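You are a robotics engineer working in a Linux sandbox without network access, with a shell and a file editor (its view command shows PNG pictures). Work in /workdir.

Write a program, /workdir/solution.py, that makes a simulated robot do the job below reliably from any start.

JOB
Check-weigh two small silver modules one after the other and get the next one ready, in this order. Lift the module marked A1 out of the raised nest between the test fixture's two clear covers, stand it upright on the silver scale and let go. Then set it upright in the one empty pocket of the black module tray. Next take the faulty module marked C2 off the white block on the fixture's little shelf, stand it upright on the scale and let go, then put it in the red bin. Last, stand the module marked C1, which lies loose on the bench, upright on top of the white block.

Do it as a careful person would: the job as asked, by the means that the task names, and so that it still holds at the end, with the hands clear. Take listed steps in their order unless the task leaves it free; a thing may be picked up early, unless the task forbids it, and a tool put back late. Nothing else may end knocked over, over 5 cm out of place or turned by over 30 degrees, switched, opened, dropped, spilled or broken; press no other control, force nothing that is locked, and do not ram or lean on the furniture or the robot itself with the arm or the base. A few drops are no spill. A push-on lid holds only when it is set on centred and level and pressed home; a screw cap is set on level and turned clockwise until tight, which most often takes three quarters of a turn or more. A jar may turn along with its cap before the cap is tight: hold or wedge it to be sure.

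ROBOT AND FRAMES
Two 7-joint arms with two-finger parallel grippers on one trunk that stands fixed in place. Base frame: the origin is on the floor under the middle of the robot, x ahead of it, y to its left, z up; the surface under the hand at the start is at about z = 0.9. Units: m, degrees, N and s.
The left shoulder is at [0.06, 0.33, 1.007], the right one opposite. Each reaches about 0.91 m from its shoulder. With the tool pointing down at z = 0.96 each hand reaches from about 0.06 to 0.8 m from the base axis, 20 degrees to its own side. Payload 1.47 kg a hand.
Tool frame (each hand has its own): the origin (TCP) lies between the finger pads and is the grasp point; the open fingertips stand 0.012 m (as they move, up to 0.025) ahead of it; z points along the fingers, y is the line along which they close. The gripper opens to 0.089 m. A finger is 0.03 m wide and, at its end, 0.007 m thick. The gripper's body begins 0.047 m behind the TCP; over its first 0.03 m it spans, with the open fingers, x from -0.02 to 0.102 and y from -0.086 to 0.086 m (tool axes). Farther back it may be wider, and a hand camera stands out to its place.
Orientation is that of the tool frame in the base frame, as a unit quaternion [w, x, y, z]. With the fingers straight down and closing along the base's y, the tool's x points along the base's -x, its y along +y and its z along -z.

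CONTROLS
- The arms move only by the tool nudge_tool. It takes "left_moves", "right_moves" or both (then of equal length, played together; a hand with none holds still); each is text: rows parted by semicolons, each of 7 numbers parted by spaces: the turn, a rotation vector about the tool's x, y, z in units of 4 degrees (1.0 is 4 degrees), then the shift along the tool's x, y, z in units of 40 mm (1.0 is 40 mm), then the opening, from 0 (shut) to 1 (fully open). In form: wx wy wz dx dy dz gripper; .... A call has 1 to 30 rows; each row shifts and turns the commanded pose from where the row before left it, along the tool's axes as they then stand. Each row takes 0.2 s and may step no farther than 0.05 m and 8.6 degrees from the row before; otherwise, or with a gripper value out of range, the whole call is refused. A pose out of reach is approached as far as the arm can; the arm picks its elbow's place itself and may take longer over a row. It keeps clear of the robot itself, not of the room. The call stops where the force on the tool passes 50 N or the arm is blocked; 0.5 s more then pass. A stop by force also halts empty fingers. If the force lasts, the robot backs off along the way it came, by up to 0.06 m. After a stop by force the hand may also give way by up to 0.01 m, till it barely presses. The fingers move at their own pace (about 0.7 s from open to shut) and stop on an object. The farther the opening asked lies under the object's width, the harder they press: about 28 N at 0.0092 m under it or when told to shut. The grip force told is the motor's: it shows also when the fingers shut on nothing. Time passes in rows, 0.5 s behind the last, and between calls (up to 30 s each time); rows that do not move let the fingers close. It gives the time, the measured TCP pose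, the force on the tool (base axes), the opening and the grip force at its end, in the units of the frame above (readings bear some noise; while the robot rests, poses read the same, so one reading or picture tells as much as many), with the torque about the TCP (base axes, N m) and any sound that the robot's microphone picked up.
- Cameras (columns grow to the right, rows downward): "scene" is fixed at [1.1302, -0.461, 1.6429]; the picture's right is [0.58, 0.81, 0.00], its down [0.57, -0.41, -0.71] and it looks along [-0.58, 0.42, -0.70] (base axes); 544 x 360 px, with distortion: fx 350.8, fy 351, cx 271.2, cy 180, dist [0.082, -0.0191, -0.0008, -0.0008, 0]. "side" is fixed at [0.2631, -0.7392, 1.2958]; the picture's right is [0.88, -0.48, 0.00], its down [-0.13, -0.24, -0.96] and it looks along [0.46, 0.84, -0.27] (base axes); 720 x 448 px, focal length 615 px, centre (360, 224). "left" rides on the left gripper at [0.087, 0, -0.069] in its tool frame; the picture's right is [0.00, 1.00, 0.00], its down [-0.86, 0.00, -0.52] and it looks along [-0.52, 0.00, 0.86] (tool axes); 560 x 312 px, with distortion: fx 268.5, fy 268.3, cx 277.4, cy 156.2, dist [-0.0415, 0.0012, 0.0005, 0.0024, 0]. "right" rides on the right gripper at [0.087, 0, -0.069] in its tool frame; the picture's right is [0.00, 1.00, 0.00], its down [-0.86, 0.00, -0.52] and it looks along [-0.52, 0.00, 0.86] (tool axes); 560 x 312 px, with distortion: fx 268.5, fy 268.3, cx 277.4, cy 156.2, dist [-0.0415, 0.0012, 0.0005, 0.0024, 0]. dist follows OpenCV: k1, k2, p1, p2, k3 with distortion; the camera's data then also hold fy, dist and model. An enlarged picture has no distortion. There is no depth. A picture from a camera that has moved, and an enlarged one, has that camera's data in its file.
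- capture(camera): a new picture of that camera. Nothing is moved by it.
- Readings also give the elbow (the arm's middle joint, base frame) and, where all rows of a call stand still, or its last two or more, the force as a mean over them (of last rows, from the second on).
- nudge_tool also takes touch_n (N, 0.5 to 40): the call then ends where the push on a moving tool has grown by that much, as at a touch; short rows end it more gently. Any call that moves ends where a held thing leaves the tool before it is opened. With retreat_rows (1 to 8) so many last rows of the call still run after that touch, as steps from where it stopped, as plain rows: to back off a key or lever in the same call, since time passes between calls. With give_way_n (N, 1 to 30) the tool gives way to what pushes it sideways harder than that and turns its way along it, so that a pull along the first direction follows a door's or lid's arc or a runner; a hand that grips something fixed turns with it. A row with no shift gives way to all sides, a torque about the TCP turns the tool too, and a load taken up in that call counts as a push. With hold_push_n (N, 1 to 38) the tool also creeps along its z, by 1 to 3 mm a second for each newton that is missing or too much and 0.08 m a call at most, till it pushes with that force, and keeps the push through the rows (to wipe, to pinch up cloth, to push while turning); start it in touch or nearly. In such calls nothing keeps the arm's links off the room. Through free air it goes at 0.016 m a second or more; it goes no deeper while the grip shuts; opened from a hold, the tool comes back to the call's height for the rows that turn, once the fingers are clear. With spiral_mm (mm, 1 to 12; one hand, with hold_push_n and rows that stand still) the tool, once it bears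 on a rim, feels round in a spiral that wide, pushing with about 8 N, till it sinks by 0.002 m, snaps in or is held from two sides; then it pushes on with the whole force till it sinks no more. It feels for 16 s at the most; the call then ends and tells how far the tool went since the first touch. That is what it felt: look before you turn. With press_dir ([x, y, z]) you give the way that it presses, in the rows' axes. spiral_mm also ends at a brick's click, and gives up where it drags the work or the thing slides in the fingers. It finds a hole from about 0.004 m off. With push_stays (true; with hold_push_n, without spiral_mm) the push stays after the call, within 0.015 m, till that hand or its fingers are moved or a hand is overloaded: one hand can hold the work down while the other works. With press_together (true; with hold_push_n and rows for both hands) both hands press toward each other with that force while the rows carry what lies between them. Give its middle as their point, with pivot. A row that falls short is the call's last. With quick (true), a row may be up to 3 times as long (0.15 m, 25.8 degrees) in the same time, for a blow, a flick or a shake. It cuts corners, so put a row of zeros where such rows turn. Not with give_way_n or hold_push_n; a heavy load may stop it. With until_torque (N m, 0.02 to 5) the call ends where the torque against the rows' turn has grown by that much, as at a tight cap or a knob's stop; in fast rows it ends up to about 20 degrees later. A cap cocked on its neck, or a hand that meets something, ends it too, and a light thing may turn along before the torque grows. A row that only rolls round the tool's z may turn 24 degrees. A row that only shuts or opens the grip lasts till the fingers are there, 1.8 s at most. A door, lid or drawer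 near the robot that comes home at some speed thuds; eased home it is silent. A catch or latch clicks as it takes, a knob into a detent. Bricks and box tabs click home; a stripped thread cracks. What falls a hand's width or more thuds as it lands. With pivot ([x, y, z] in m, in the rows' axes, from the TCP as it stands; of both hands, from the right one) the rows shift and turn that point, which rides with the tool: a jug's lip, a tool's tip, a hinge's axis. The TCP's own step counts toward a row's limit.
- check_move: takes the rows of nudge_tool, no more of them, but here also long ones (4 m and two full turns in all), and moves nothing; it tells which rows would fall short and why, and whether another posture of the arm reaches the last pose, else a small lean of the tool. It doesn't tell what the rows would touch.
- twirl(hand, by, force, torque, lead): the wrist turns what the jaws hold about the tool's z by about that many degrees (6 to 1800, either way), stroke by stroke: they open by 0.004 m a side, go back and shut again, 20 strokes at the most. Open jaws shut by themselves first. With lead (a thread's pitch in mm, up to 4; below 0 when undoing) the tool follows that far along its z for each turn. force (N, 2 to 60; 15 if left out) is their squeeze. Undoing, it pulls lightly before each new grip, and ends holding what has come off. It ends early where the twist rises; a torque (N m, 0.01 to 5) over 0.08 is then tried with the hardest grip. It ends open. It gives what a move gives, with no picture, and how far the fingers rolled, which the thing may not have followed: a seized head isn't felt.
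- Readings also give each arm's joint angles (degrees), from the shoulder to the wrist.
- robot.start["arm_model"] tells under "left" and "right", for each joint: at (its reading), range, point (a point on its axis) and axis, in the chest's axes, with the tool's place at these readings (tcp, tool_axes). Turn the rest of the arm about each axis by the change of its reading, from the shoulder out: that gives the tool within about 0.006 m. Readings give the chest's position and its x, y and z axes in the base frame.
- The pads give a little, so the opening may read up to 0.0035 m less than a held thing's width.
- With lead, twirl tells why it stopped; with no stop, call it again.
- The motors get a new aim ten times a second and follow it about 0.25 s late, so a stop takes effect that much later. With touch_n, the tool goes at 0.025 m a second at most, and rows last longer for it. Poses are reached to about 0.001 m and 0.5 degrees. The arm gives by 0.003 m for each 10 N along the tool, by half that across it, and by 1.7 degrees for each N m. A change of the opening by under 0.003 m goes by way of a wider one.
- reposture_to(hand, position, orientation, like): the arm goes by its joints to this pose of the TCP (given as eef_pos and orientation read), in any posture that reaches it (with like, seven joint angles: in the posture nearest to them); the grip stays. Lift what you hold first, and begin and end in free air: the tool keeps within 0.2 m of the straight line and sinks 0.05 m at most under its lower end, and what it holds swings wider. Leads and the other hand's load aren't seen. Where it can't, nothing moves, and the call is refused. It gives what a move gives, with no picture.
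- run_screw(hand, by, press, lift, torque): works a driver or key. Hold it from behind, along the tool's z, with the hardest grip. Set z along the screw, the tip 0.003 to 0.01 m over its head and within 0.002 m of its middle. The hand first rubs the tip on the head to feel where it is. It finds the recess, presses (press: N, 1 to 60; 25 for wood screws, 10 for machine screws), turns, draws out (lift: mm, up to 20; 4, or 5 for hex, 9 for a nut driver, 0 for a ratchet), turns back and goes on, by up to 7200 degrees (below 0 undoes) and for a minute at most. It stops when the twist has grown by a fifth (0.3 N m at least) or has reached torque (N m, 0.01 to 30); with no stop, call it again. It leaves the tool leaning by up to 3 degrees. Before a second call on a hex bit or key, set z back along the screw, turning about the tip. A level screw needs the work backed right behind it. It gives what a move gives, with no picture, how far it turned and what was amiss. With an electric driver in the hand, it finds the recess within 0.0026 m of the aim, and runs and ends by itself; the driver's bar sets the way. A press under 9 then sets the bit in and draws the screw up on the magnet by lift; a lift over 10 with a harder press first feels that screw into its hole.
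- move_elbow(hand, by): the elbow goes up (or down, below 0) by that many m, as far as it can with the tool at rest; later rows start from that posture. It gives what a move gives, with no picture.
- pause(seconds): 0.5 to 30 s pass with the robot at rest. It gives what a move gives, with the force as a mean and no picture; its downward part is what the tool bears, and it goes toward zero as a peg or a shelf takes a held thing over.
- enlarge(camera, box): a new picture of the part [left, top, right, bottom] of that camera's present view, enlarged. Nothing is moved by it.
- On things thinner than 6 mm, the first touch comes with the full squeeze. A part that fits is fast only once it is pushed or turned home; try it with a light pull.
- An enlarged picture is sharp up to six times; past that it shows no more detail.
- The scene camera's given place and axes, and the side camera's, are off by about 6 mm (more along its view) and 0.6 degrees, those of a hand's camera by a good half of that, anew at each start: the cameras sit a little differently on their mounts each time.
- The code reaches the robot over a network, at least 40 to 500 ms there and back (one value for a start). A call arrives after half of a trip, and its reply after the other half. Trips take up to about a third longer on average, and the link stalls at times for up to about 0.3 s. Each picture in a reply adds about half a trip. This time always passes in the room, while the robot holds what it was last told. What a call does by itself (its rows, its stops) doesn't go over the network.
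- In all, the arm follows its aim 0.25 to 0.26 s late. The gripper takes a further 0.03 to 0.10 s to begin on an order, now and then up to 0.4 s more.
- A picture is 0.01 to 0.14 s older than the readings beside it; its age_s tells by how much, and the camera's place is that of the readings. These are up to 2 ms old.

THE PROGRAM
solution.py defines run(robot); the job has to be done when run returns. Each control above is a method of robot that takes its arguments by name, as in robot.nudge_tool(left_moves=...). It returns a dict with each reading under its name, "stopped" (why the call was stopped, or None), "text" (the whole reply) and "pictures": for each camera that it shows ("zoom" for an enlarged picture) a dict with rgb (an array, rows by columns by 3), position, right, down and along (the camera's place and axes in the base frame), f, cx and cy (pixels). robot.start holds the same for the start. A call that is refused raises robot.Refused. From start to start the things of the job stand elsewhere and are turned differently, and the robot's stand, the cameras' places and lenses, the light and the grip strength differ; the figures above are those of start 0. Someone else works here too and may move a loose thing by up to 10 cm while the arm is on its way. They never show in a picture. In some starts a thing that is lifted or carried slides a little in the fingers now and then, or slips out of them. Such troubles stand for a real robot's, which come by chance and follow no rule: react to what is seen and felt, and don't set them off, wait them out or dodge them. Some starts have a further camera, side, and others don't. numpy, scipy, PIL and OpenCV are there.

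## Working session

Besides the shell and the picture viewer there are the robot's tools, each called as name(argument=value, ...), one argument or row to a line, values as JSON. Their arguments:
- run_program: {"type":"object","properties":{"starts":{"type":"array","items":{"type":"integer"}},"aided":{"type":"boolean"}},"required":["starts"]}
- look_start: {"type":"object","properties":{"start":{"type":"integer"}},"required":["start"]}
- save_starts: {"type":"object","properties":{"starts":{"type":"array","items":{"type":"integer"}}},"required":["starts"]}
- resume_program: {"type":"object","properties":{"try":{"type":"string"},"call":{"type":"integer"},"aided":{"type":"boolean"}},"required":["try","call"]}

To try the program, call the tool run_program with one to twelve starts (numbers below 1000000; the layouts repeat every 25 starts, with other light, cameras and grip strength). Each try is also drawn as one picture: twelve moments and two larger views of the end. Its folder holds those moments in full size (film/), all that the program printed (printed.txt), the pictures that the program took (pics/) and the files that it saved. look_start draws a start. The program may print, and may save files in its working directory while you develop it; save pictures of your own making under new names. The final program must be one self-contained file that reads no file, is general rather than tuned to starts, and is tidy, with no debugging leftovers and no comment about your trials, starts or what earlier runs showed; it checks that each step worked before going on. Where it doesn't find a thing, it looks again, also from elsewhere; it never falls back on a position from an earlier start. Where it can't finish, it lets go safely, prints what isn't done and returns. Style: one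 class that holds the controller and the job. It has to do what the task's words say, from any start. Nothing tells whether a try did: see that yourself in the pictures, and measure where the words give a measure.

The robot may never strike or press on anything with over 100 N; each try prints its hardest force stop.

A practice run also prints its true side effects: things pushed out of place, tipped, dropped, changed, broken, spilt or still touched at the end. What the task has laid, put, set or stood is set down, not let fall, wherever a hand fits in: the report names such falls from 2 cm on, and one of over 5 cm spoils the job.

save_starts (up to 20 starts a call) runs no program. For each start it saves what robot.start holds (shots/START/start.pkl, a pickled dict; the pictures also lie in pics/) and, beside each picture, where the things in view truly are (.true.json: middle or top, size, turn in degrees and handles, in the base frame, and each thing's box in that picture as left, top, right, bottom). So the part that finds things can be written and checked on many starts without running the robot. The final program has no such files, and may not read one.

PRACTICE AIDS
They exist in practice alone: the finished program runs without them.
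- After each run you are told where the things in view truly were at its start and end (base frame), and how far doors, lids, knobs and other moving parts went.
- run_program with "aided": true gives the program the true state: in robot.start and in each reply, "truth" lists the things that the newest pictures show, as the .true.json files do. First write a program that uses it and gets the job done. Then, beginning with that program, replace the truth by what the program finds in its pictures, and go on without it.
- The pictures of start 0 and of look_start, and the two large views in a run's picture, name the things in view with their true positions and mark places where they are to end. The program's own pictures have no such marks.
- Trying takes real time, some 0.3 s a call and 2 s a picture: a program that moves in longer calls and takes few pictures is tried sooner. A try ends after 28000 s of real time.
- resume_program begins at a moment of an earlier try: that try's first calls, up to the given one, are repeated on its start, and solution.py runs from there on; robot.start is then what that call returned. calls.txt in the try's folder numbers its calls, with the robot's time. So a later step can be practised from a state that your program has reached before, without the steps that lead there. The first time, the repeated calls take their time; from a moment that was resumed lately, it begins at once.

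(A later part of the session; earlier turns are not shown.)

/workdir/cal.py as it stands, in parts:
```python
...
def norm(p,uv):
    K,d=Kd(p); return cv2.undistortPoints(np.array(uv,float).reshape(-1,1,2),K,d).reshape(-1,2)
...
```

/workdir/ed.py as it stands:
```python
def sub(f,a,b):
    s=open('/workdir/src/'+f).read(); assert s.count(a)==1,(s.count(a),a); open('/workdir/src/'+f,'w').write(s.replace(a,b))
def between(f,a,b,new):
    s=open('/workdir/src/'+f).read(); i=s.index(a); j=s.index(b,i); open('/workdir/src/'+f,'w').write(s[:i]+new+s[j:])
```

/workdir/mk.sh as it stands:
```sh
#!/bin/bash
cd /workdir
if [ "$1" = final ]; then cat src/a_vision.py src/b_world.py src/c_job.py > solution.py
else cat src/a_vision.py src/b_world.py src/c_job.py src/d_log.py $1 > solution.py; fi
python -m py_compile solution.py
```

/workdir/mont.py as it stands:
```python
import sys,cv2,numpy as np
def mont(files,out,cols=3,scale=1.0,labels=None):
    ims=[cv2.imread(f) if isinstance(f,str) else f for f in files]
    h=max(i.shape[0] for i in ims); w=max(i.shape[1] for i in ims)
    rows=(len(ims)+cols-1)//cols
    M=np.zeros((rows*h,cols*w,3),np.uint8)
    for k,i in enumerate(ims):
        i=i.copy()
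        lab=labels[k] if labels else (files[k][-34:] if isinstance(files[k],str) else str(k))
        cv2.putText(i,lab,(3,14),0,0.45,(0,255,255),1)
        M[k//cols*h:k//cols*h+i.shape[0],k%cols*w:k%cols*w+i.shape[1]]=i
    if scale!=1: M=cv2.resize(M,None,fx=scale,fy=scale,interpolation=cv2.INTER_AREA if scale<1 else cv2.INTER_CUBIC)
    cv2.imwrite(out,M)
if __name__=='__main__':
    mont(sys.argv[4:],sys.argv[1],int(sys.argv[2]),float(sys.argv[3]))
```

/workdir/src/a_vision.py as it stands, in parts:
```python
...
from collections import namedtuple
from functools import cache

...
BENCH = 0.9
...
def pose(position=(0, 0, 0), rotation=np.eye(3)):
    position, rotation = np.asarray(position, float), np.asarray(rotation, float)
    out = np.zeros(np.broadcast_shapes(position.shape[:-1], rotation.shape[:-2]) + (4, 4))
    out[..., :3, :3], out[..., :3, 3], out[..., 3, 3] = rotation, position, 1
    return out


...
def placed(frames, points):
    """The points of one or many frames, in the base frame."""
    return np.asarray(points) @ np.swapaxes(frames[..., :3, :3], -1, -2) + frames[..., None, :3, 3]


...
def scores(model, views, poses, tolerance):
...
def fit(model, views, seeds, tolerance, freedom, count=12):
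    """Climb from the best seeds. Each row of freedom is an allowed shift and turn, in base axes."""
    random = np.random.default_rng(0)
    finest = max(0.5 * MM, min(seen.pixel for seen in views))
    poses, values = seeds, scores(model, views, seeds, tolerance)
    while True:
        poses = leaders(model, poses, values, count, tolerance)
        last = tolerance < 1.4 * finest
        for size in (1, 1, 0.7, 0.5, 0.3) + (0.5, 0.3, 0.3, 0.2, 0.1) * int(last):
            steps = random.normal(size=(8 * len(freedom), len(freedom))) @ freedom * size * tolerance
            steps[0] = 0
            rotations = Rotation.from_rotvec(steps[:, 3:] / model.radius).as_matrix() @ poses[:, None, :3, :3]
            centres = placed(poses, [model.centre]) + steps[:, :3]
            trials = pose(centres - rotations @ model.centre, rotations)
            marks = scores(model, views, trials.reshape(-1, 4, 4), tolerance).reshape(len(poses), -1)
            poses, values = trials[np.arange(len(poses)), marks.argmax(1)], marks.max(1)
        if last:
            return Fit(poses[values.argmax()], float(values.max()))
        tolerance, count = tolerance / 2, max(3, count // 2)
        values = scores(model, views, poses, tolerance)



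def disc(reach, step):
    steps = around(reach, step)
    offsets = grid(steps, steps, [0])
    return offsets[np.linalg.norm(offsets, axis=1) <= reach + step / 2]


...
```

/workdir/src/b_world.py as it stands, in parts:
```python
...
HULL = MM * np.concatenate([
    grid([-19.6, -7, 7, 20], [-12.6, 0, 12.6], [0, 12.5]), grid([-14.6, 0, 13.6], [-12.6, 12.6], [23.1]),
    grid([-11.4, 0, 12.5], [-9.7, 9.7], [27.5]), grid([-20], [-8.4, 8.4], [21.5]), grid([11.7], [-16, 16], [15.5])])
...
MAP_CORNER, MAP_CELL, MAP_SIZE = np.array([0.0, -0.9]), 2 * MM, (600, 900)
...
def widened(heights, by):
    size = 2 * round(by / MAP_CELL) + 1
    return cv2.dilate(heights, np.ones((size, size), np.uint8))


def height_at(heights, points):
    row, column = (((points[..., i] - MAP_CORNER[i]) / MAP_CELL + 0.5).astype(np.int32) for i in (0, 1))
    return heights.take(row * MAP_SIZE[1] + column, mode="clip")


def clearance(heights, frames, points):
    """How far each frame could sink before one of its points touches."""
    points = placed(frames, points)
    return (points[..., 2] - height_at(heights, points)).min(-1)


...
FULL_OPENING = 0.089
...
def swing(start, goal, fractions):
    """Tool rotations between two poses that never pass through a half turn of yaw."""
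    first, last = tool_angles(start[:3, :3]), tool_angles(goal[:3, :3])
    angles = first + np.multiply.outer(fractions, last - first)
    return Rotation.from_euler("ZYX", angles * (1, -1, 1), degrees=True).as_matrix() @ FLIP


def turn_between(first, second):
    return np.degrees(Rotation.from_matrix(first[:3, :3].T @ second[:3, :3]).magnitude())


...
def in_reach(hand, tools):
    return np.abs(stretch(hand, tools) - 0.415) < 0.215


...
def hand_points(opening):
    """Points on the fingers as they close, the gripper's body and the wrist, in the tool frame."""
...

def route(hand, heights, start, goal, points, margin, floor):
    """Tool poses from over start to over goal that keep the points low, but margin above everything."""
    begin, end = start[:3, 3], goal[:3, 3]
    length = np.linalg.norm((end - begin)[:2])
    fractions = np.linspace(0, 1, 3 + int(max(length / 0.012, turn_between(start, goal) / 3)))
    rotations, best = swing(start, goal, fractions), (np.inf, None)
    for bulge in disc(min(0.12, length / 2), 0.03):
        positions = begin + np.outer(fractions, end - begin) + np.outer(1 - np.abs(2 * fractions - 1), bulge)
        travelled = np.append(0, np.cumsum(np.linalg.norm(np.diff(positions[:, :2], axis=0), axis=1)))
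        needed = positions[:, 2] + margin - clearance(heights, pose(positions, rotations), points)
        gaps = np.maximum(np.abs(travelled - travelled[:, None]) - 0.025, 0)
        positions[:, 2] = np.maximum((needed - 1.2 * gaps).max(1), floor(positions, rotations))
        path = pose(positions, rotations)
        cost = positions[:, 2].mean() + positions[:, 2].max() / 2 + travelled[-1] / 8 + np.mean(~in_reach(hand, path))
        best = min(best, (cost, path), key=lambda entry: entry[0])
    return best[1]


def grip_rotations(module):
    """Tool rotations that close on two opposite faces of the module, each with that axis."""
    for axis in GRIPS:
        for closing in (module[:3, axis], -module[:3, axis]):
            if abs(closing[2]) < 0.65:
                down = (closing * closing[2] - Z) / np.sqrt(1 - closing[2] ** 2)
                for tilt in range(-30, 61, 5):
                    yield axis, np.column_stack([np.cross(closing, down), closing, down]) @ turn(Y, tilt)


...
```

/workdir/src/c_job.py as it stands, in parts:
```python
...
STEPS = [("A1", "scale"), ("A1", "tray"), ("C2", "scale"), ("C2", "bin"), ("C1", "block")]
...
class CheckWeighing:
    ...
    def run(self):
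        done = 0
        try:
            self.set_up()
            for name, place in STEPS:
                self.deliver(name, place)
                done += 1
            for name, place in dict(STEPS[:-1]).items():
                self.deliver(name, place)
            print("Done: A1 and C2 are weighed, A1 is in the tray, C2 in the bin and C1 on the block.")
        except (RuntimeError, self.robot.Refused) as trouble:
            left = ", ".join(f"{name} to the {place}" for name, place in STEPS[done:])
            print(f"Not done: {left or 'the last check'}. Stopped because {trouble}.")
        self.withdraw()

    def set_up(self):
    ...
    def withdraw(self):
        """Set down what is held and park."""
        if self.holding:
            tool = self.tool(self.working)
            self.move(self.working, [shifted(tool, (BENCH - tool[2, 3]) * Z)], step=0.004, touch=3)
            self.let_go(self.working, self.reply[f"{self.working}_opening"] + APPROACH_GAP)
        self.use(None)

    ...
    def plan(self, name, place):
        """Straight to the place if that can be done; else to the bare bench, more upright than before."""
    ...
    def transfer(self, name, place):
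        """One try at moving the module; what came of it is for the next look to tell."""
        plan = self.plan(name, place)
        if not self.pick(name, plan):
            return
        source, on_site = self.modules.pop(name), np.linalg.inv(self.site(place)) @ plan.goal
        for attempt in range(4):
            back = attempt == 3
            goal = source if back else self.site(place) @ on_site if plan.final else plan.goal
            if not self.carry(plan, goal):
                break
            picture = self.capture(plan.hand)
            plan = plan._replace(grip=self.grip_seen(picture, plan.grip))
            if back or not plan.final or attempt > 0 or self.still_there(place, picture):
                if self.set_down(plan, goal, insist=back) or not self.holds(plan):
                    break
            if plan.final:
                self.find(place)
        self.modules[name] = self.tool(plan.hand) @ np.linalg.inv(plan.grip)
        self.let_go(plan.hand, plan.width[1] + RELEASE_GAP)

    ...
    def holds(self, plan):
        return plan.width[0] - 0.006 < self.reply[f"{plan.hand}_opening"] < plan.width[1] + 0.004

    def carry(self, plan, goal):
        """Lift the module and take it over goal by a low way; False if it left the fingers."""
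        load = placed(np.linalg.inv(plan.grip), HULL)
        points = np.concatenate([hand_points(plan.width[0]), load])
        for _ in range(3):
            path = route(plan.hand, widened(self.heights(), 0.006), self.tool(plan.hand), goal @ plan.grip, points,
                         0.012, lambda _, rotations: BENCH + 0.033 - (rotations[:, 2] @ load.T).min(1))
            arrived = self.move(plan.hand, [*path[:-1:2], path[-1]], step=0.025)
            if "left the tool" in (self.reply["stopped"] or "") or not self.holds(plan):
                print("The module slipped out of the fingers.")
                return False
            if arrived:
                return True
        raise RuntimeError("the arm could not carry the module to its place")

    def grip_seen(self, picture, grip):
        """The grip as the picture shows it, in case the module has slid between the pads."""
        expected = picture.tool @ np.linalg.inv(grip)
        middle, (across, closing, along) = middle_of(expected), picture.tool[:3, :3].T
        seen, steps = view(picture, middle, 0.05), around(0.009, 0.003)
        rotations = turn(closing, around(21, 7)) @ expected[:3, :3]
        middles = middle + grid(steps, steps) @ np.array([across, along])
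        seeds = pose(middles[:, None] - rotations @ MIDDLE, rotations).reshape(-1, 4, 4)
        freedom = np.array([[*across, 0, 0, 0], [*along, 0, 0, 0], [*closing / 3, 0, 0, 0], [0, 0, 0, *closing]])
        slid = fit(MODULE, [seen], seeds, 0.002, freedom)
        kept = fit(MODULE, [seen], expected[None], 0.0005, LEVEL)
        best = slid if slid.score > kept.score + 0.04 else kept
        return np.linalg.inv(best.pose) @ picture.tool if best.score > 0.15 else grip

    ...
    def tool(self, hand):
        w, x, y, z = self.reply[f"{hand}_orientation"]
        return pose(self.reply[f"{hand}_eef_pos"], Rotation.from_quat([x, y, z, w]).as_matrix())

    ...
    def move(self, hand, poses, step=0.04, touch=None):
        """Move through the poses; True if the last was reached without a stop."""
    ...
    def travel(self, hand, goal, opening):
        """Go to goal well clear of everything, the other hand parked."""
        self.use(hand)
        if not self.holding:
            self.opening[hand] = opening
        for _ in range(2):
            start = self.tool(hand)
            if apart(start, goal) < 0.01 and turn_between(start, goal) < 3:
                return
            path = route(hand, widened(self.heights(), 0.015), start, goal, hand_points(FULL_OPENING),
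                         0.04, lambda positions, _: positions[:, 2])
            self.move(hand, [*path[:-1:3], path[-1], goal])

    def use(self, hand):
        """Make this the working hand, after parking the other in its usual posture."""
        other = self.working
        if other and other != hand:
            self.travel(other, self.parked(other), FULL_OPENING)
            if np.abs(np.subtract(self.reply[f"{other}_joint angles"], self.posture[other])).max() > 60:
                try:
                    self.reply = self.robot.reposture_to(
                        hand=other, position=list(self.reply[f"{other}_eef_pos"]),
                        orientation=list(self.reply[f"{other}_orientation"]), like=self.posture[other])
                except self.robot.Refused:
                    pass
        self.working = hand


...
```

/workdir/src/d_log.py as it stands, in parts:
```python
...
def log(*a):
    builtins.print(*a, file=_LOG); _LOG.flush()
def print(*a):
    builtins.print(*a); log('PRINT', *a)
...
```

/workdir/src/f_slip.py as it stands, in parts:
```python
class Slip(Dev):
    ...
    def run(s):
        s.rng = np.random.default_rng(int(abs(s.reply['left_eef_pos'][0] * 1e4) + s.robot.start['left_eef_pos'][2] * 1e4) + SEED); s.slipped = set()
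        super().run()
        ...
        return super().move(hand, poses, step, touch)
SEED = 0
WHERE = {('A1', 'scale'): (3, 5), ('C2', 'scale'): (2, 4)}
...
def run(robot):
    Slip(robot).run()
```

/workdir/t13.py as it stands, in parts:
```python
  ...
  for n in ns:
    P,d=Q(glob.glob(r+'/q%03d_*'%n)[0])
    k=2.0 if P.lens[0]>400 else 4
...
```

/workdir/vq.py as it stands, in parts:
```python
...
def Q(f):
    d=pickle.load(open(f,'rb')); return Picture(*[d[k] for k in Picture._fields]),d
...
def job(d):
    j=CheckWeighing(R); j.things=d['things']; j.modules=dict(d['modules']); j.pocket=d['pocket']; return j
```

View /workdir/v/a.png

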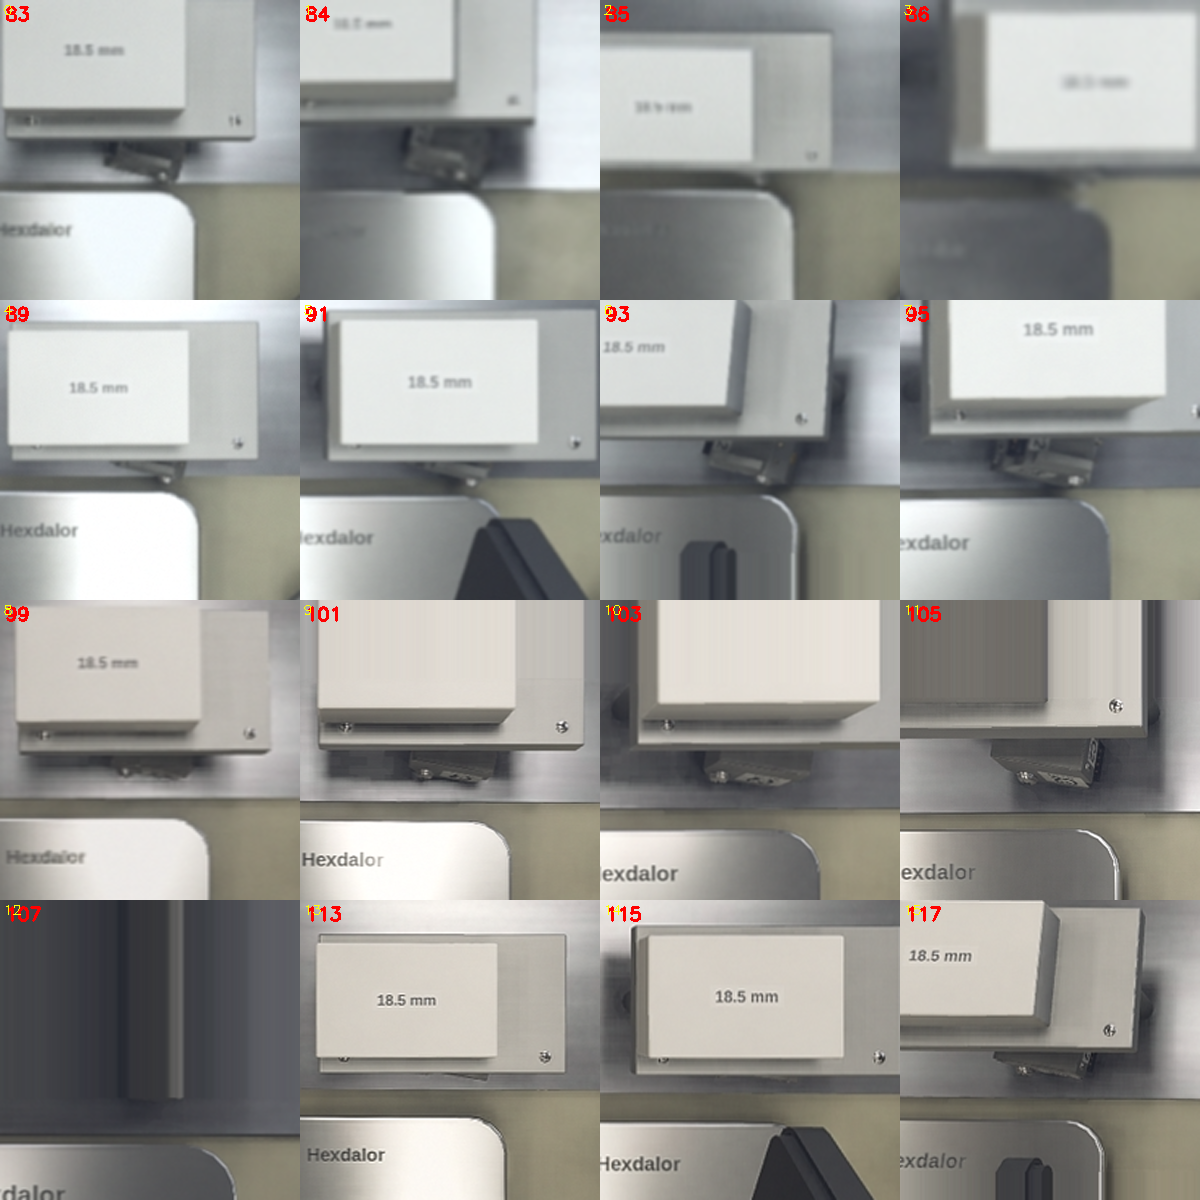

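```bash
cd /workdir && ls -d runs/* | sed 's/runs.//; s/_start/ /' | awk '{a[$1]=a[$1]" "$2} END{for(k in a) print k":"a[k]}' | sort; for f in $(grep -l "left the tool" runs/*/log.txt); do if ! grep -q DROPPED $f; then echo $f; grep -E "^PLAN|left the tool|^LOCATED" $f | grep -B1 -A1 "left the tool" | sed 's/  */ /g' | cut -c1-135; fi; done
```

```text
003: 0
004: 21
005: 21
006: 1
007: 0 17 2 3 4 5
008: 0
009: 4
010: 4
011: 1 6 7 8
012: 10 11 6 9
013: 12 13 15 16
014: 1 16 2 3 6 9
015: 18 19 20 22 23 24
runs/014_start2/log.txt
PLAN C1 block right final w 0.025 tool [26. 10. 0.] -> [-0. 10. -0.] goal [ 0.65 -0.129 0.973] lean 0 tips [[3.1, 0.0, 4.0], [-26.5, -0
 MOVE carry right err [ -69.5 -163.8 -52.5] at [ 0.587 -0.293 0.964] ('stopped in row 7 (right hand): the held thing left the tool; the
LOCATED C1 [ 0.579 -0.283 0.913] yaw -151 lean 4 true [0.579, -0.282, 0.915] yaw -151 tilt 3 err [ 0.1 -1.2 -2. ] t 356.4
```

```bash
cd /workdir && for d in runs/*; do n=$(cat $d/printed.txt 2>/dev/null | grep -ci "slip"); k=$(cat $d/log.txt 2>/dev/null| grep -c DROPPED); l=$(cat $d/log.txt 2>/dev/null| grep -c "left the tool"); echo -n "$(basename $d):$n/$k/$l "; done; echo; for f in runs/011_start6 runs/012_start6 runs/012_start9 runs/013_start16; do echo $f; grep -E "^PLAN|left the tool|^LOCATED|DROPPED" $f/log.txt | grep -B1 -A1 "left the tool" | sed 's/  */ /g' | cut -c1-135; done; grep -il "left the tool\|slip" runs/00[3-9]*/printed.txt runs/010*/printed.txt
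```

```text
003_start0:0/0/0 004_start21:0/0/0 005_start21:0/0/0 006_start1:0/0/0 007_start0:0/0/0 007_start17:0/0/0 007_start2:0/0/0 007_start3:0/0/0 007_start4:0/0/0 007_start5:0/0/0 008_start0:0/0/0 009_start4:0/0/0 010_start4:0/0/0 011_start1:0/1/0 011_start6:0/2/0 011_start7:0/1/0 011_start8:0/4/0 012_start10:0/2/0 012_start11:0/3/0 012_start6:2/3/3 012_start9:3/3/4 013_start12:3/3/0 013_start13:1/1/0 013_start15:5/5/0 013_start16:7/5/2 014_start1:0/0/0 014_start16:0/0/0 014_start2:1/0/1 014_start3:0/0/0 014_start6:0/0/0 014_start9:0/0/0 015_start18:3/2/1 015_start19:2/2/0 015_start20:1/1/0 015_start22:2/2/0 015_start23:2/2/0 015_start24:3/2/0 
runs/011_start6
runs/012_start6
PLAN C1 scale right final w 0.025 tool [ 0. -0. 0.] -> [-1. -0. 0.] goal [ 0.558 -0.05 0.918] lean 0 tips [[-25.5, -0.0, 3.7], [4.5, 0.
 MOVE travel right err [14.1 4.6 17.2] at [ 0.573 -0.223 0.979] ('stopped in row 11 (right hand): the held thing left the tool; the com
DROPPED 0 at [ 0.559 -0.227 0.962] t 103.8
--
PLAN C1 scale right final w 0.025 tool [ 4. -0. 0.] -> [-1. -0. 0.] goal [ 0.557 -0.05 0.918] lean 0 tips [[-25.5, 0.0, 3.7], [4.5, -0.
 MOVE carry right err [ 10.2 -59.5 0.6] at [ 0.557 -0.109 0.962] ('stopped in row 13 (right hand): the held thing left the tool; the co
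LOCATED C1 [ 0.585 -0.172 0.914] yaw -11 lean 0 true [0.585, -0.173, 0.914] yaw -11 tilt 0 err [ 0.4 0.6 -0.2] t 142.7
--
PLAN C1 scale left final w 0.025 tool [-21. 10. -0.] -> [-0. 10. 0.] goal [ 0.557 -0.05 0.918] lean 0 tips [[2.9, -0.0, 3.1], [-26.6, 0
 MOVE carry left err [ 7.7 33.3 -0.4] at [ 0.572 -0.017 0.963] ('stopped in row 8 (left hand): the held thing left the tool; the comman
LOCATED C1 [0.592 0.06 0.914] yaw 163 lean 0 true [0.591, 0.061, 0.914] yaw -197 tilt 0 err [ 1.5 -0.9 -0.2] t 340.6
runs/012_start9
PLAN C1 scale right final w 0.025 tool [ 0. 10. -0.] -> [ 0. 10. -0.] goal [ 0.502 -0.047 0.918] lean 0 tips [[2.9, 0.0, 3.1], [-26.6, 
 MOVE travel right err [-89.5 -21.5 5.6] at [ 0.595 -0.248 0.99 ] ('stopped in row 12 (right hand): the held thing left the tool; the c
DROPPED 2 at [ 0.684 -0.226 0.984] t 443.6
--
PLAN C1 scale right ASIDE w 0.039 tool [82. 59. 12.] -> [ -0. -12. 0.] goal [ 0.54 -0.326 0.904] lean 20 tips [[-0.0, 6.2, 8.4], [0.0, 
 MOVE carry right err [-1.6 -0.4 4. ] at [ 0.55 -0.326 0.968] ('stopped in row 19 (right hand): the held thing left the tool; the comma
LOCATED C1 [ 0.517 -0.314 0.914] yaw 140 lean 90 true [0.517, -0.315, 0.915] yaw 51 tilt 90 err [ 0.2 1.3 -1.3] t 657.9
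--
PLAN C1 scale right final w 0.025 tool [-89. 10. 0.] -> [ 0. 10. 0.] goal [ 0.502 -0.046 0.918] lean 0 tips [[2.9, -0.0, 3.1], [-26.6, 
 MOVE carry right err [ 6.6 -165.1 1.6] at [ 0.516 -0.211 0.965] ('stopped in row 10 (right hand): the held thing left the tool; the co
LOCATED C1 [ 0.52 -0.286 0.914] yaw 103 lean 0 true [0.519, -0.288, 0.914] yaw -257 tilt 0 err [ 0.7 1.6 -0.2] t 753.3
PLAN C1 scale right final w 0.025 tool [-77. 10. 0.] -> [ 0. 10. 0.] goal [ 0.502 -0.047 0.918] lean 0 tips [[2.9, -0.0, 3.1], [-26.6, 
 MOVE carry right err [ 3. -91.2 -0.6] at [ 0.512 -0.138 0.963] ('stopped in row 12 (right hand): the held thing left the tool; the com
LOCATED C1 [ 0.511 -0.213 0.914] yaw 129 lean 0 true [0.51, -0.215, 0.914] yaw -230 tilt 0 err [ 1.1 1.9 -0.2] t 786.4
runs/013_start16
PLAN A1 scale right final w 0.039 tool [-84. 5. -0.] -> [ 1. 5. -0.] goal [ 0.561 -0.098 0.918] lean 0 tips [[0.0, 14.3, 3.4], [-0.0, -
 MOVE move right err [ 15.8 -36.3 0.8] at [ 0.575 -0.134 0.963] ('stopped in row 17 (right hand): the held thing left the tool; the com
LOCATED A1 [ 0.67 -0.235 0.914] yaw 120 lean 178 true [0.67, -0.236, 0.916] yaw -59 tilt 180 err [ 0.5 1.1 -1.7] t 205.6
--
PLAN A1 scale right final w 0.025 tool [-88. 10. 0.] -> [ 0. 10. -0.] goal [ 0.561 -0.097 0.918] lean 0 tips [[2.9, -0.0, 3.1], [-26.6,
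 MOVE move right err [ -10.7 -204.6 1. ] at [ 0.558 -0.302 0.964] ('stopped in row 8 (right hand): the held thing left the tool; the co
LOCATED A1 [ 0.582 -0.349 0.914] yaw 75 lean 0 true [0.581, -0.35, 0.914] yaw 76 tilt 0 err [ 0.8 0.8 -0.2] t 389.9
runs/007_start2/printed.txt
runs/007_start3/printed.txt
```

```bash
cd /workdir && cat > t14.py <<'E'
import glob,re
import numpy as np
rows=[]
for f in sorted(glob.glob('runs/01[1-9]*/log.txt')):
    L=open(f).read().split('\n')
    for i,l in enumerate(L):
        if l.startswith('INHAND'):
            m=re.match(r'INHAND shift \[(.*?)\] turn (\d+) lean (\d+) true .* tilt (\d+) err \[(.*?)\]',l)
            if not m: continue
            sh=np.array(m[1].split(),float); er=np.array(m[5].split(),float)
            sc=[float(re.search(r'module ([-\d.]+)',x)[1]) for x in L[i-2:i]]
            rows.append((f[5:-8],np.linalg.norm(sh),int(m[2]),int(m[3]),int(m[4]),np.linalg.norm(er),sc))
print(len(rows))
for r in rows:
    if r[1]>2.5 or r[2]>4 or r[5]>3.5 or abs(r[3]-r[4])>4: print('%s shift %.1f turn %d lean %d true %d err %.1f'%r[:6],r[6])
E
python t14.py
```

```text
82
011_start8 shift 4.0 turn 2 lean 3 true 2 err 0.8 [0.331, 0.11]
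012_start11 shift 3.4 turn 7 lean 27 true 18 err 3.6 [0.292, 0.247]
012_start6 shift 3.9 turn 2 lean 2 true 2 err 1.6 [0.263, 0.064]
012_start9 shift 2.3 turn 7 lean 27 true 21 err 2.4 [0.285, 0.042]
012_start9 shift 6.4 turn 13 lean 33 true 27 err 2.7 [0.292, 0.19]
012_start9 shift 17.5 turn 1 lean 1 true 0 err 1.8 [0.279, 0.059]
013_start16 shift 7.2 turn 11 lean 31 true 23 err 6.6 [0.291, 0.197]
014_start2 shift 3.0 turn 8 lean 8 true 8 err 0.5 [0.291, 0.208]
014_start9 shift 2.5 turn 4 lean 5 true 2 err 1.3 [0.293, 0.204]
015_start20 shift 17.8 turn 44 lean 135 true 179 err 19.8 [0.235, 0.086]
015_start23 shift 4.1 turn 13 lean 33 true 21 err 5.8 [0.312, 0.229]
```

```bash
cd /workdir && cp -r src src_015 && cat > e1.py <<'E'
from ed import *
B='src/b_world.py'; C='src/c_job.py'
between(B,'def route(hand','def grip_rotations','''def route(hand, heights, start, goal, points, margin, floor, risk):
    """Tool poses from over start to over goal that keep the points low, but margin above everything.

    For a row of poses, floor gives the least heights and risk a further cost per metre.
    """
    begin, end = start[:3, 3], goal[:3, 3]
    reach, turning = np.linalg.norm((end - begin)[:2]) / 2 + 0.1, turn_between(start, goal)
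    best = (np.inf, None)
    for via in (begin + end) / 2 + disc(reach, reach / 7):
        legs = np.cumsum([0, *np.linalg.norm([(via - begin)[:2], (end - via)[:2]], axis=1) + 1e-6])
        travelled = np.linspace(0, legs[-1], 3 + int(max(legs[-1] / 0.012, turning / 3)))
        positions = np.column_stack([np.interp(travelled, legs, values) for values in zip(begin, via, end)])
        path = pose(positions, swing(start, goal, travelled / legs[-1]))
        needed = positions[:, 2] + margin - clearance(heights, path, points)
        gaps = np.maximum(np.abs(travelled - travelled[:, None]) - 0.025, 0)
        path[:, 2, 3] = levels = np.maximum((needed - 1.2 * gaps).max(1), floor(path))
        cost = (levels.mean() + levels.max() / 2 + legs[-1] * (0.125 + np.mean(risk(path)))
                + np.mean(~in_reach(hand, path)))
        best = min(best, (cost, path), key=lambda entry: entry[0])
    return best[1]


''')
sub(B,'''def height_at(heights''','''def crevices(heights):
    """1 over and next to gaps too narrow for the hand to reach into, else 0."""
    filled = -widened(-widened(heights, 0.026), 0.026)
    return widened(np.float32(filled - heights > 0.01), 0.022)


def height_at(heights''')
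between(C,'    def carry(self','    def grip_seen','''    def carry(self, plan, goal):
        """Lift the module and take it over goal, low and clear of crevices; False if it did not get there."""
        load = placed(np.linalg.inv(plan.grip), HULL)
        points = np.concatenate([hand_points(plan.width[0]), load])
        heights = widened(self.heights(), 0.006)
        hazards = crevices(heights)
        for _ in range(2):
            path = route(plan.hand, heights, self.tool(plan.hand), goal @ plan.grip, points, 0.012,
                         lambda tools: BENCH + 0.033 - (tools[:, 2, :3] @ load.T).min(1),
                         lambda tools: height_at(hazards, placed(tools, [load.mean(0)])))
            arrived = self.move(plan.hand, [*path[:-1:2], path[-1]], step=0.025)
            if "left the tool" in (self.reply["stopped"] or "") or not self.holds(plan):
                print("The module slipped out of the fingers.")
                self.holding = False
            if arrived or not self.holding:
                return self.holding
        return False

''')
sub(C,'''            if not self.carry(plan, goal):
                break
''','''            if not self.carry(plan, goal):
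                if not self.holding:
                    break
                if back:
                    raise RuntimeError(f"the arm could not carry {name} to the {place}")
                continue
''')
sub(C,'''        best = slid if slid.score > kept.score + 0.04 else kept
''','''        best = slid if slid.score > kept.score + 0.04 and turn_between(slid.pose, expected) < 25 else kept
''')
sub(C,'''            path = route(hand, widened(self.heights(), 0.015), start, goal, hand_points(FULL_OPENING),
                         0.04, lambda positions, _: positions[:, 2])
''','''            path = route(hand, widened(self.heights(), 0.015), start, goal, hand_points(FULL_OPENING), 0.04,
                         lambda tools: tools[:, 2, 3], lambda tools: 0)
''')
sub(C,'''        except (RuntimeError, self.robot.Refused) as trouble:
            left = ", ".join(f"{name} to the {place}" for name, place in STEPS[done:])
            print(f"Not done: {left or 'the last check'}. Stopped because {trouble}.")
        self.withdraw()
''','''        except Exception as trouble:
            left = ", ".join(f"{name} to the {place}" for name, place in STEPS[done:])
            print(f"Not done: {left or 'the last check'}. Stopped because {trouble}.")
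        with suppress(self.robot.Refused):
            self.withdraw()
''')
sub(C,'''                try:
                    self.reply = self.robot.reposture_to(
                        hand=other, position=list(self.reply[f"{other}_eef_pos"]),
                        orientation=list(self.reply[f"{other}_orientation"]), like=self.posture[other])
                except self.robot.Refused:
                    pass
''','''                with suppress(self.robot.Refused):
                    self.reply = self.robot.reposture_to(
                        hand=other, position=list(self.reply[f"{other}_eef_pos"]),
                        orientation=list(self.reply[f"{other}_orientation"]), like=self.posture[other])
''')
sub('src/a_vision.py','from functools import cache','from contextlib import suppress\nfrom functools import cache')
sub('src/a_vision.py','''        values = scores(model, views, poses, tolerance)



''','''        values = scores(model, views, poses, tolerance)


''')
E
python e1.py && cat vq.py | head -40
```

```text
Traceback (most recent call last):
  File "/workdir/e1.py", line 3, in <module>
    between(B,'def route(hand','def grip_rotations','''def route(hand, heights, start, goal, points, margin, floor, risk):
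    ~~~~~~~^^^^^^^^^^^^^^^^^^^^^^^^^^^^^^^^^^^^^^^^^^^^^^^^^^^^^^^^^^^^^^^^^^^^^^^^^^^^^^^^^^^^^^^^^^^^^^^^^^^^^^^^^^^^^^^
  File "/workdir/ed.py", line 4, in between
    s=open('/workdir/src/'+f).read(); i=s.index(a); j=s.index(b,i); open('/workdir/src/'+f,'w').write(s[:i]+new+s[j:])
      ~~~~^^^^^^^^^^^^^^^^^^^
FileNotFoundError: [Errno 2] No such file or directory: '/workdir/src/src/b_world.py'
```

```bash
cd /workdir && sed -i "s#'src/#'#g" e1.py && python e1.py && cat ed.py vq.py | head -50
```

```text
def sub(f,a,b):
    s=open('/workdir/src/'+f).read(); assert s.count(a)==1,(s.count(a),a); open('/workdir/src/'+f,'w').write(s.replace(a,b))
def between(f,a,b,new):
    s=open('/workdir/src/'+f).read(); i=s.index(a); j=s.index(b,i); open('/workdir/src/'+f,'w').write(s[:i]+new+s[j:])
import pickle,glob,time,sys
for f in ('a_vision','b_world','c_job'): exec(open('/workdir/src/%s.py'%f).read())
np.set_printoptions(precision=3,suppress=True,linewidth=200)
from mont import mont
src=open('/workdir/vt.py').read(); exec(src[src.index('def draw'):src.index('e21=')])
def Q(f):
    d=pickle.load(open(f,'rb')); return Picture(*[d[k] for k in Picture._fields]),d
def tpose(t): return pose(np.array(t['centre'])-[0,0,.0138],turn(Z,t['yaw']-90))
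def near(d,p):
    return min([t for t in d['truth'] if t['name']=='small silver module'],key=lambda t:np.linalg.norm(t['centre']-p))
class R: start={}
def job(d):
    j=CheckWeighing(R); j.things=d['things']; j.modules=dict(d['modules']); j.pocket=d['pocket']; return j
```

```bash
cd /workdir && cat > t15.py <<'E'
from vq import *
def trial(run):
    fs=sorted(glob.glob(run+'/q*follow_pick.pkl'))[::2]
    img=None
    for f,(name,place) in zip(fs,STEPS):
        P,d=Q(f); j=job(d); j.first_survey=[Q(glob.glob(run+'/q%03d_*'%n)[0])[0] for n in (1,2,3,4)]
        j.can_follow=lambda h,t:True; j.working=d['hand']
        p=j.plan(name,place); M=j.modules.pop(name)
        j.tool=lambda h:M@p.grip; got=[]
        j.reply={'stopped':None}; j.holds=lambda p:True; j.holding=True
        j.move=lambda h,poses,step: got.append(np.array(poses)) or True
        t=time.time(); j.carry(p,p.goal); dt=time.time()-t
        H=widened(j.heights(),0.006)
        if img is None:
            g=np.clip((j.heights()-0.895)*2500,0,255).astype(np.uint8); img=np.dstack([g,g,g]); img[...,2]=np.maximum(img[...,2],crevices(H)*130).astype(np.uint8)
            img=cv2.resize(img,None,fx=2,fy=2,interpolation=cv2.INTER_NEAREST)
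        mods=got[0]@np.linalg.inv(p.grip); pts=((mods[:,:2,3]-MAP_CORNER)/MAP_CELL*2)[:,::-1]
        for q,m in zip(pts,mods): cv2.circle(img,tuple(int(v) for v in q),3,[(0,255,0),(255,255,0),(0,255,255),(255,0,255),(255,100,0)][STEPS.index((name,place))],-1)
        print(run[5:],name,place,p.hand,len(mods),'%.1fs'%dt,((mods[:,2,3]-0.9)*1000).round().astype(int))
    return img[280:1000,500:1400][::-1,::-1].copy()
mont([trial(r) for r in sys.argv[1:]],'v/a.png',2,0.75)
E
python t15.py runs/014_start1 runs/014_start3 runs/014_start6 runs/014_start9
```

```text
014_start1 A1 scale right 19 0.4s [69 70 70 70 70 70 70 44 33 36 36 36 33 33 33 33 33 33 33]
014_start1 A1 tray left 12 0.3s [33 33 33 33 33 33 33 33 33 33 33 33]
014_start1 C2 scale right 10 0.3s [85 85 85 85 63 38 33 33 33 33]
014_start1 C2 bin left 17 0.3s [33 33 33 33 33 33 33 33 33 33 39 63 67 67 67 67 56]
014_start1 C1 block right 11 0.3s [33 33 33 33 33 50 76 85 85 85 85]
014_start3 A1 scale right 24 0.4s [69 70 70 70 70 70 58 33 33 39 39 39 39 39 39 33 33 33 33 33 33 33 33 33]
014_start3 A1 tray left 12 0.3s [33 33 33 33 33 33 33 33 33 33 33 33]
014_start3 C2 scale right 12 0.3s [85 85 85 85 79 56 33 53 58 58 58 58]
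014_start3 C2 bin right 27 0.3s [85 85 85 85 59 33 33 33 33 33 33 33 33 33 33 33 33 33 33 33 50 67 67 67 67 67 52]
014_start3 C1 block right 11 0.3s [33 33 33 33 54 67 81 85 85 85 85]
014_start6 A1 scale right 19 0.3s [69 70 70 70 70 70 59 33 33 33 33 33 33 33 33 33 33 33 33]
014_start6 A1 tray left 12 0.3s [33 33 33 33 33 33 33 33 33 33 33 33]
014_start6 C2 scale right 10 0.3s [85 85 85 85 64 39 33 33 33 33]
014_start6 C2 bin left 20 0.6s [33 33 33 33 33 33 33 33 33 33 33 33 33 52 67 67 67 67 67 56]
014_start6 C1 block right 11 0.4s [33 33 33 33 33 49 76 85 85 85 85]
014_start9 A1 scale right 24 0.5s [69 70 70 70 70 70 58 33 33 33 39 39 39 39 39 39 39 39 33 33 33 33 33 33]
014_start9 A1 tray left 12 0.4s [33 33 33 33 33 33 33 33 33 33 33 33]
014_start9 C2 scale right 12 0.3s [85 85 85 85 80 57 33 33 33 33 33 33]
014_start9 C2 bin left 17 0.5s [33 33 33 33 33 33 33 33 33 33 39 63 67 67 67 67 57]
014_start9 C1 block right 11 0.4s [33 33 33 33 51 67 82 85 85 85 85]
```

View /workdir/v/a.png

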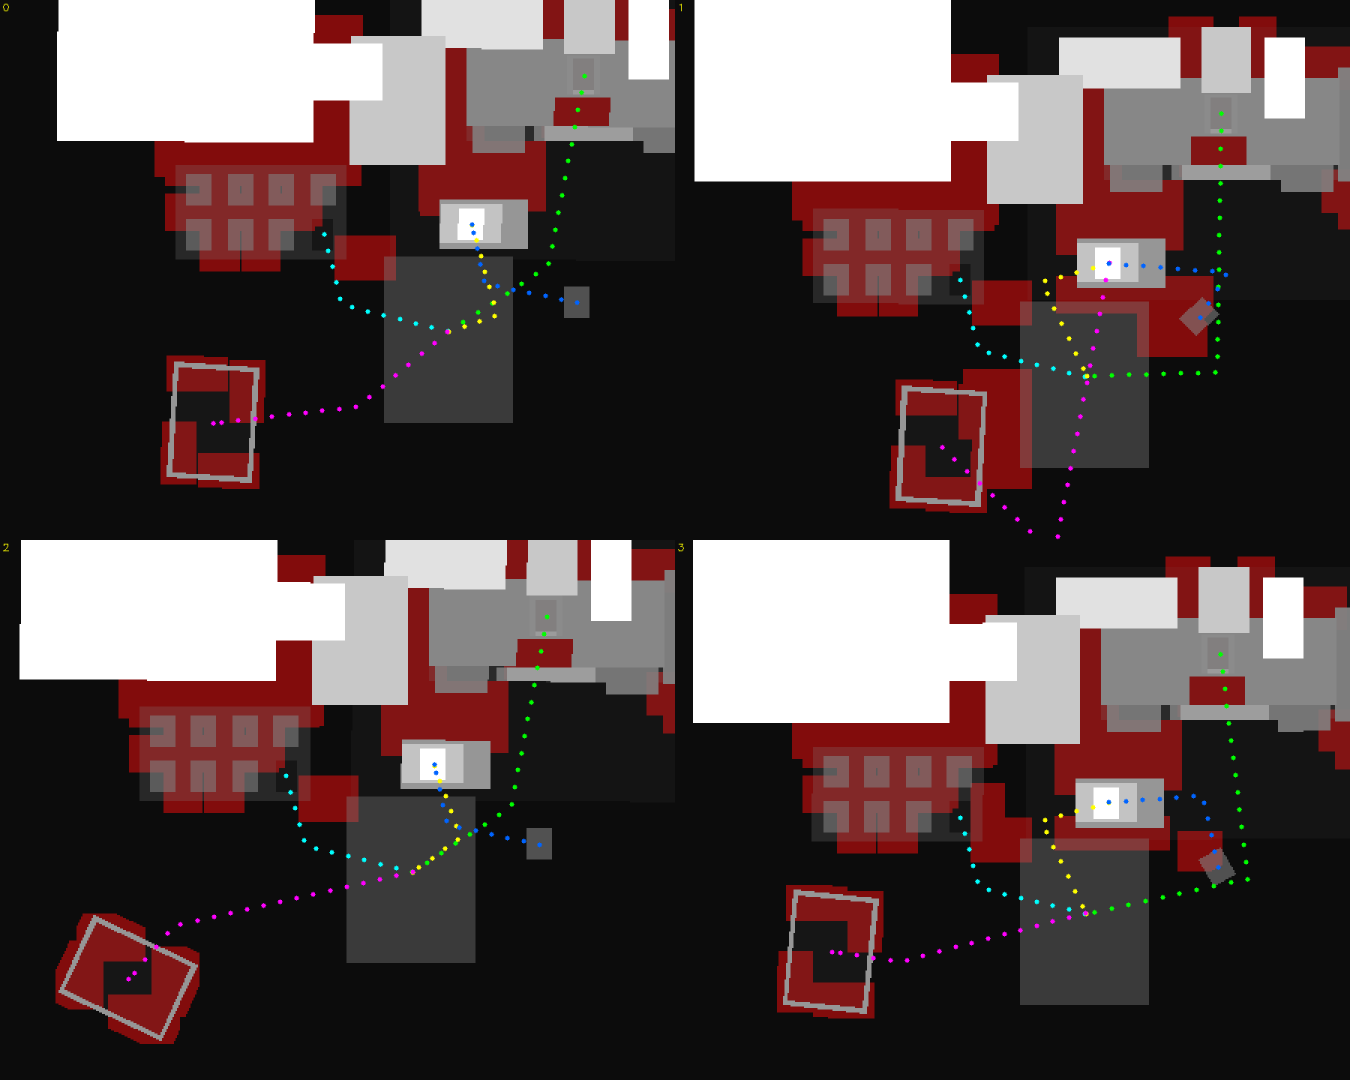

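```bash
cd /workdir && cat > t16.py <<'E'
from vq import *
P,d=Q(sorted(glob.glob('runs/014_start1/q*follow_pick.pkl'))[0]); j=job(d); j.modules.pop('A1')
ims=[]
for w in (0,0.006):
    H=widened(j.heights(),w); g=np.clip((j.heights()-0.895)*1500,0,155).astype(np.uint8); img=np.dstack([g,g,g]); img[...,2]+=(crevices(H)*100).astype(np.uint8)
    ims.append(cv2.resize(img[240:520,230:520][::-1,::-1],None,fx=2,fy=2,interpolation=cv2.INTER_NEAREST))
mont(ims,'v/a.png',2,1)
E
python t16.py
```

```text
(no output)
```

View /workdir/v/a.png

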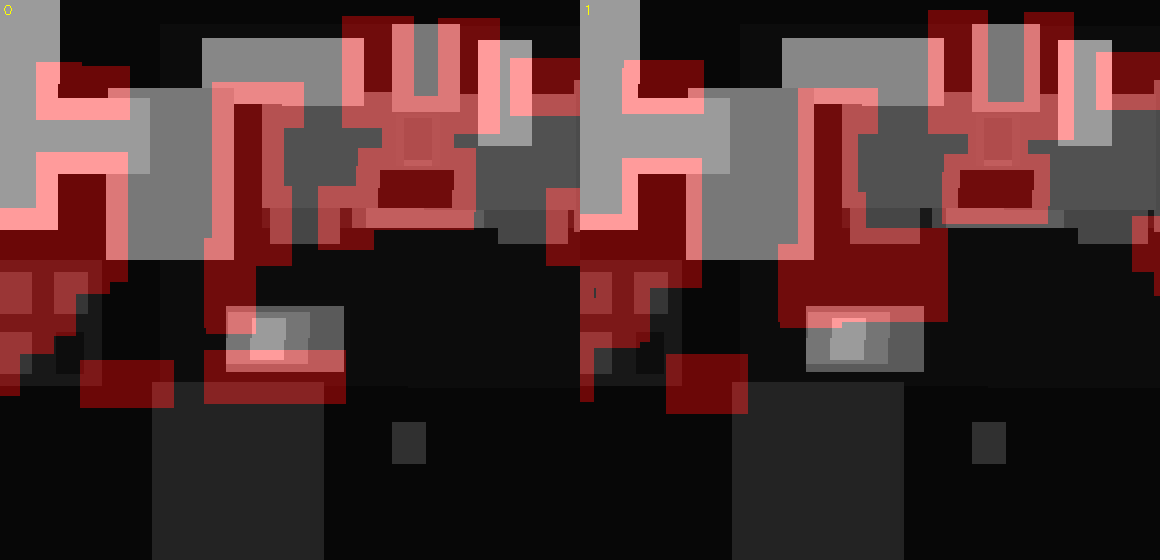

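```bash
cd /workdir && python - <<'E'
from ed import *
sub('b_world.py','widened(np.float32(filled - heights > 0.01), 0.022)','widened(np.float32(filled - heights > 0.013), 0.016)')
sub('c_job.py','''        heights = widened(self.heights(), 0.006)
        hazards = crevices(heights)
''','''        heights, hazards = widened(self.heights(), 0.006), crevices(self.heights())
''')
sub('c_job.py','lambda tools: height_at(hazards,','lambda tools: 1.5 * height_at(hazards,')
E
sed -i 's/H=widened(j.heights(),0.006)/H=j.heights()/; s/\*2500,0,255/*1500,0,155/; s/img\[...,2\]=np.maximum(img\[...,2\],crevices(H)\*130).astype(np.uint8)/img[...,2]+=(crevices(H)*100).astype(np.uint8)/' t15.py; python t15.py runs/014_start1 runs/014_start16 runs/014_start6 runs/014_start9
```

```text
014_start1 A1 scale right 25 0.4s [69 82 82 82 70 70 61 61 61 54 54 33 33 33 33 59 67 67 67 56 33 33 33 33 33]
014_start1 A1 tray left 11 0.4s [33 33 33 33 33 33 33 33 33 33 33]
014_start1 C2 scale right 11 0.3s [85 85 85 85 79 55 33 33 33 33 33]
014_start1 C2 bin left 17 0.4s [33 33 33 33 33 33 33 33 33 33 39 63 67 67 67 67 56]
014_start1 C1 block right 11 0.3s [33 33 33 40 62 71 85 85 85 85 85]
014_start16 A1 scale right 24 0.4s [69 82 82 82 70 70 61 61 54 54 54 33 33 33 41 67 67 67 67 55 33 33 33 33]
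014_start16 A1 tray left 11 0.5s [33 33 33 33 33 33 33 33 33 33 33]
014_start16 C2 scale right 11 0.5s [85 85 85 85 80 57 33 33 33 33 33]
014_start16 C2 bin left 17 0.5s [33 33 33 33 33 33 33 33 33 52 67 67 67 67 67 67 63]
014_start16 C1 block right 12 0.5s [33 33 33 33 41 63 71 85 85 85 85 85]
014_start6 A1 scale right 24 0.6s [69 83 83 83 70 70 61 61 54 54 54 33 33 33 33 55 67 67 67 41 33 33 33 33]
014_start6 A1 tray left 11 0.4s [33 33 33 33 33 33 33 33 33 33 33]
014_start6 C2 scale right 11 0.4s [85 85 85 85 78 53 33 33 33 33 33]
014_start6 C2 bin left 20 0.5s [33 33 33 33 33 33 33 33 33 33 33 33 33 52 67 67 67 67 67 56]
014_start6 C1 block right 11 0.3s [33 33 33 39 61 70 85 85 85 85 85]
014_start9 A1 scale right 25 0.4s [69 69 69 70 70 70 61 61 54 54 54 33 33 33 33 55 67 67 67 55 33 33 33 33 33]
014_start9 A1 tray left 11 0.3s [33 33 33 33 33 33 33 33 33 33 33]
014_start9 C2 scale right 12 0.4s [85 85 85 85 80 57 33 33 33 33 33 33]
014_start9 C2 bin left 17 0.3s [33 33 33 33 33 33 33 33 33 33 39 63 67 67 67 67 57]
014_start9 C1 block right 11 0.3s [33 33 33 33 51 67 82 85 85 85 85]
```

View /workdir/v/a.png

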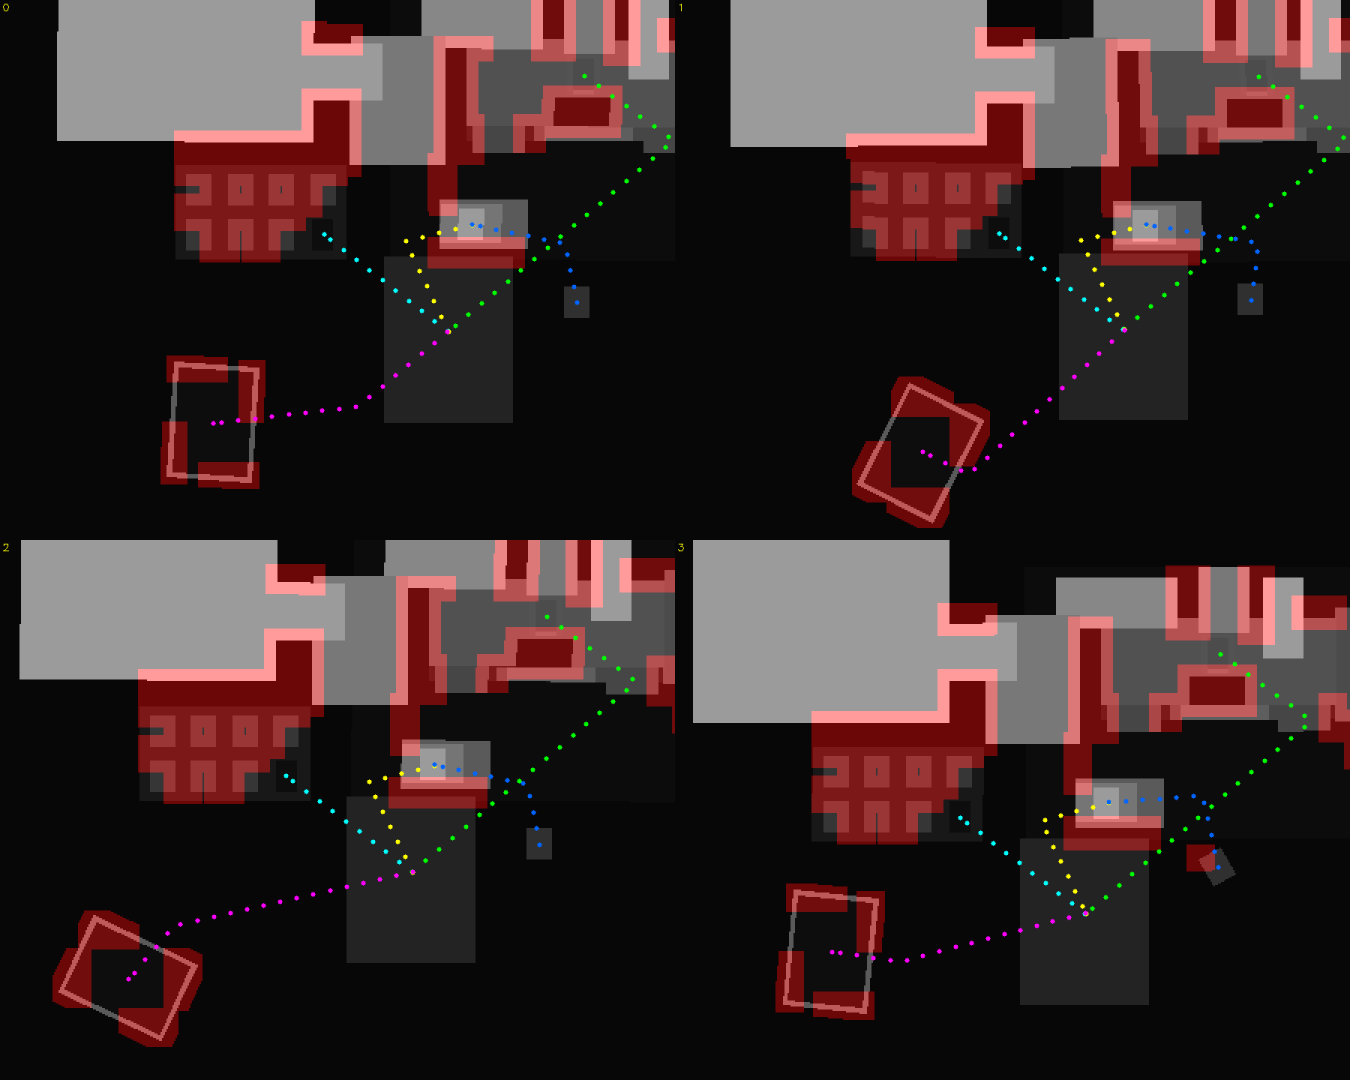

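```bash
cd /workdir && sed -i "s/WHERE = .*/WHERE = {('A1', 'scale'): (3, 7), ('C2', 'scale'): (2, 5)}/; s/^SEED = 0/SEED = 1/" src/f_slip.py && ./mk.sh src/f_slip.py
```

```text
(no output)
```

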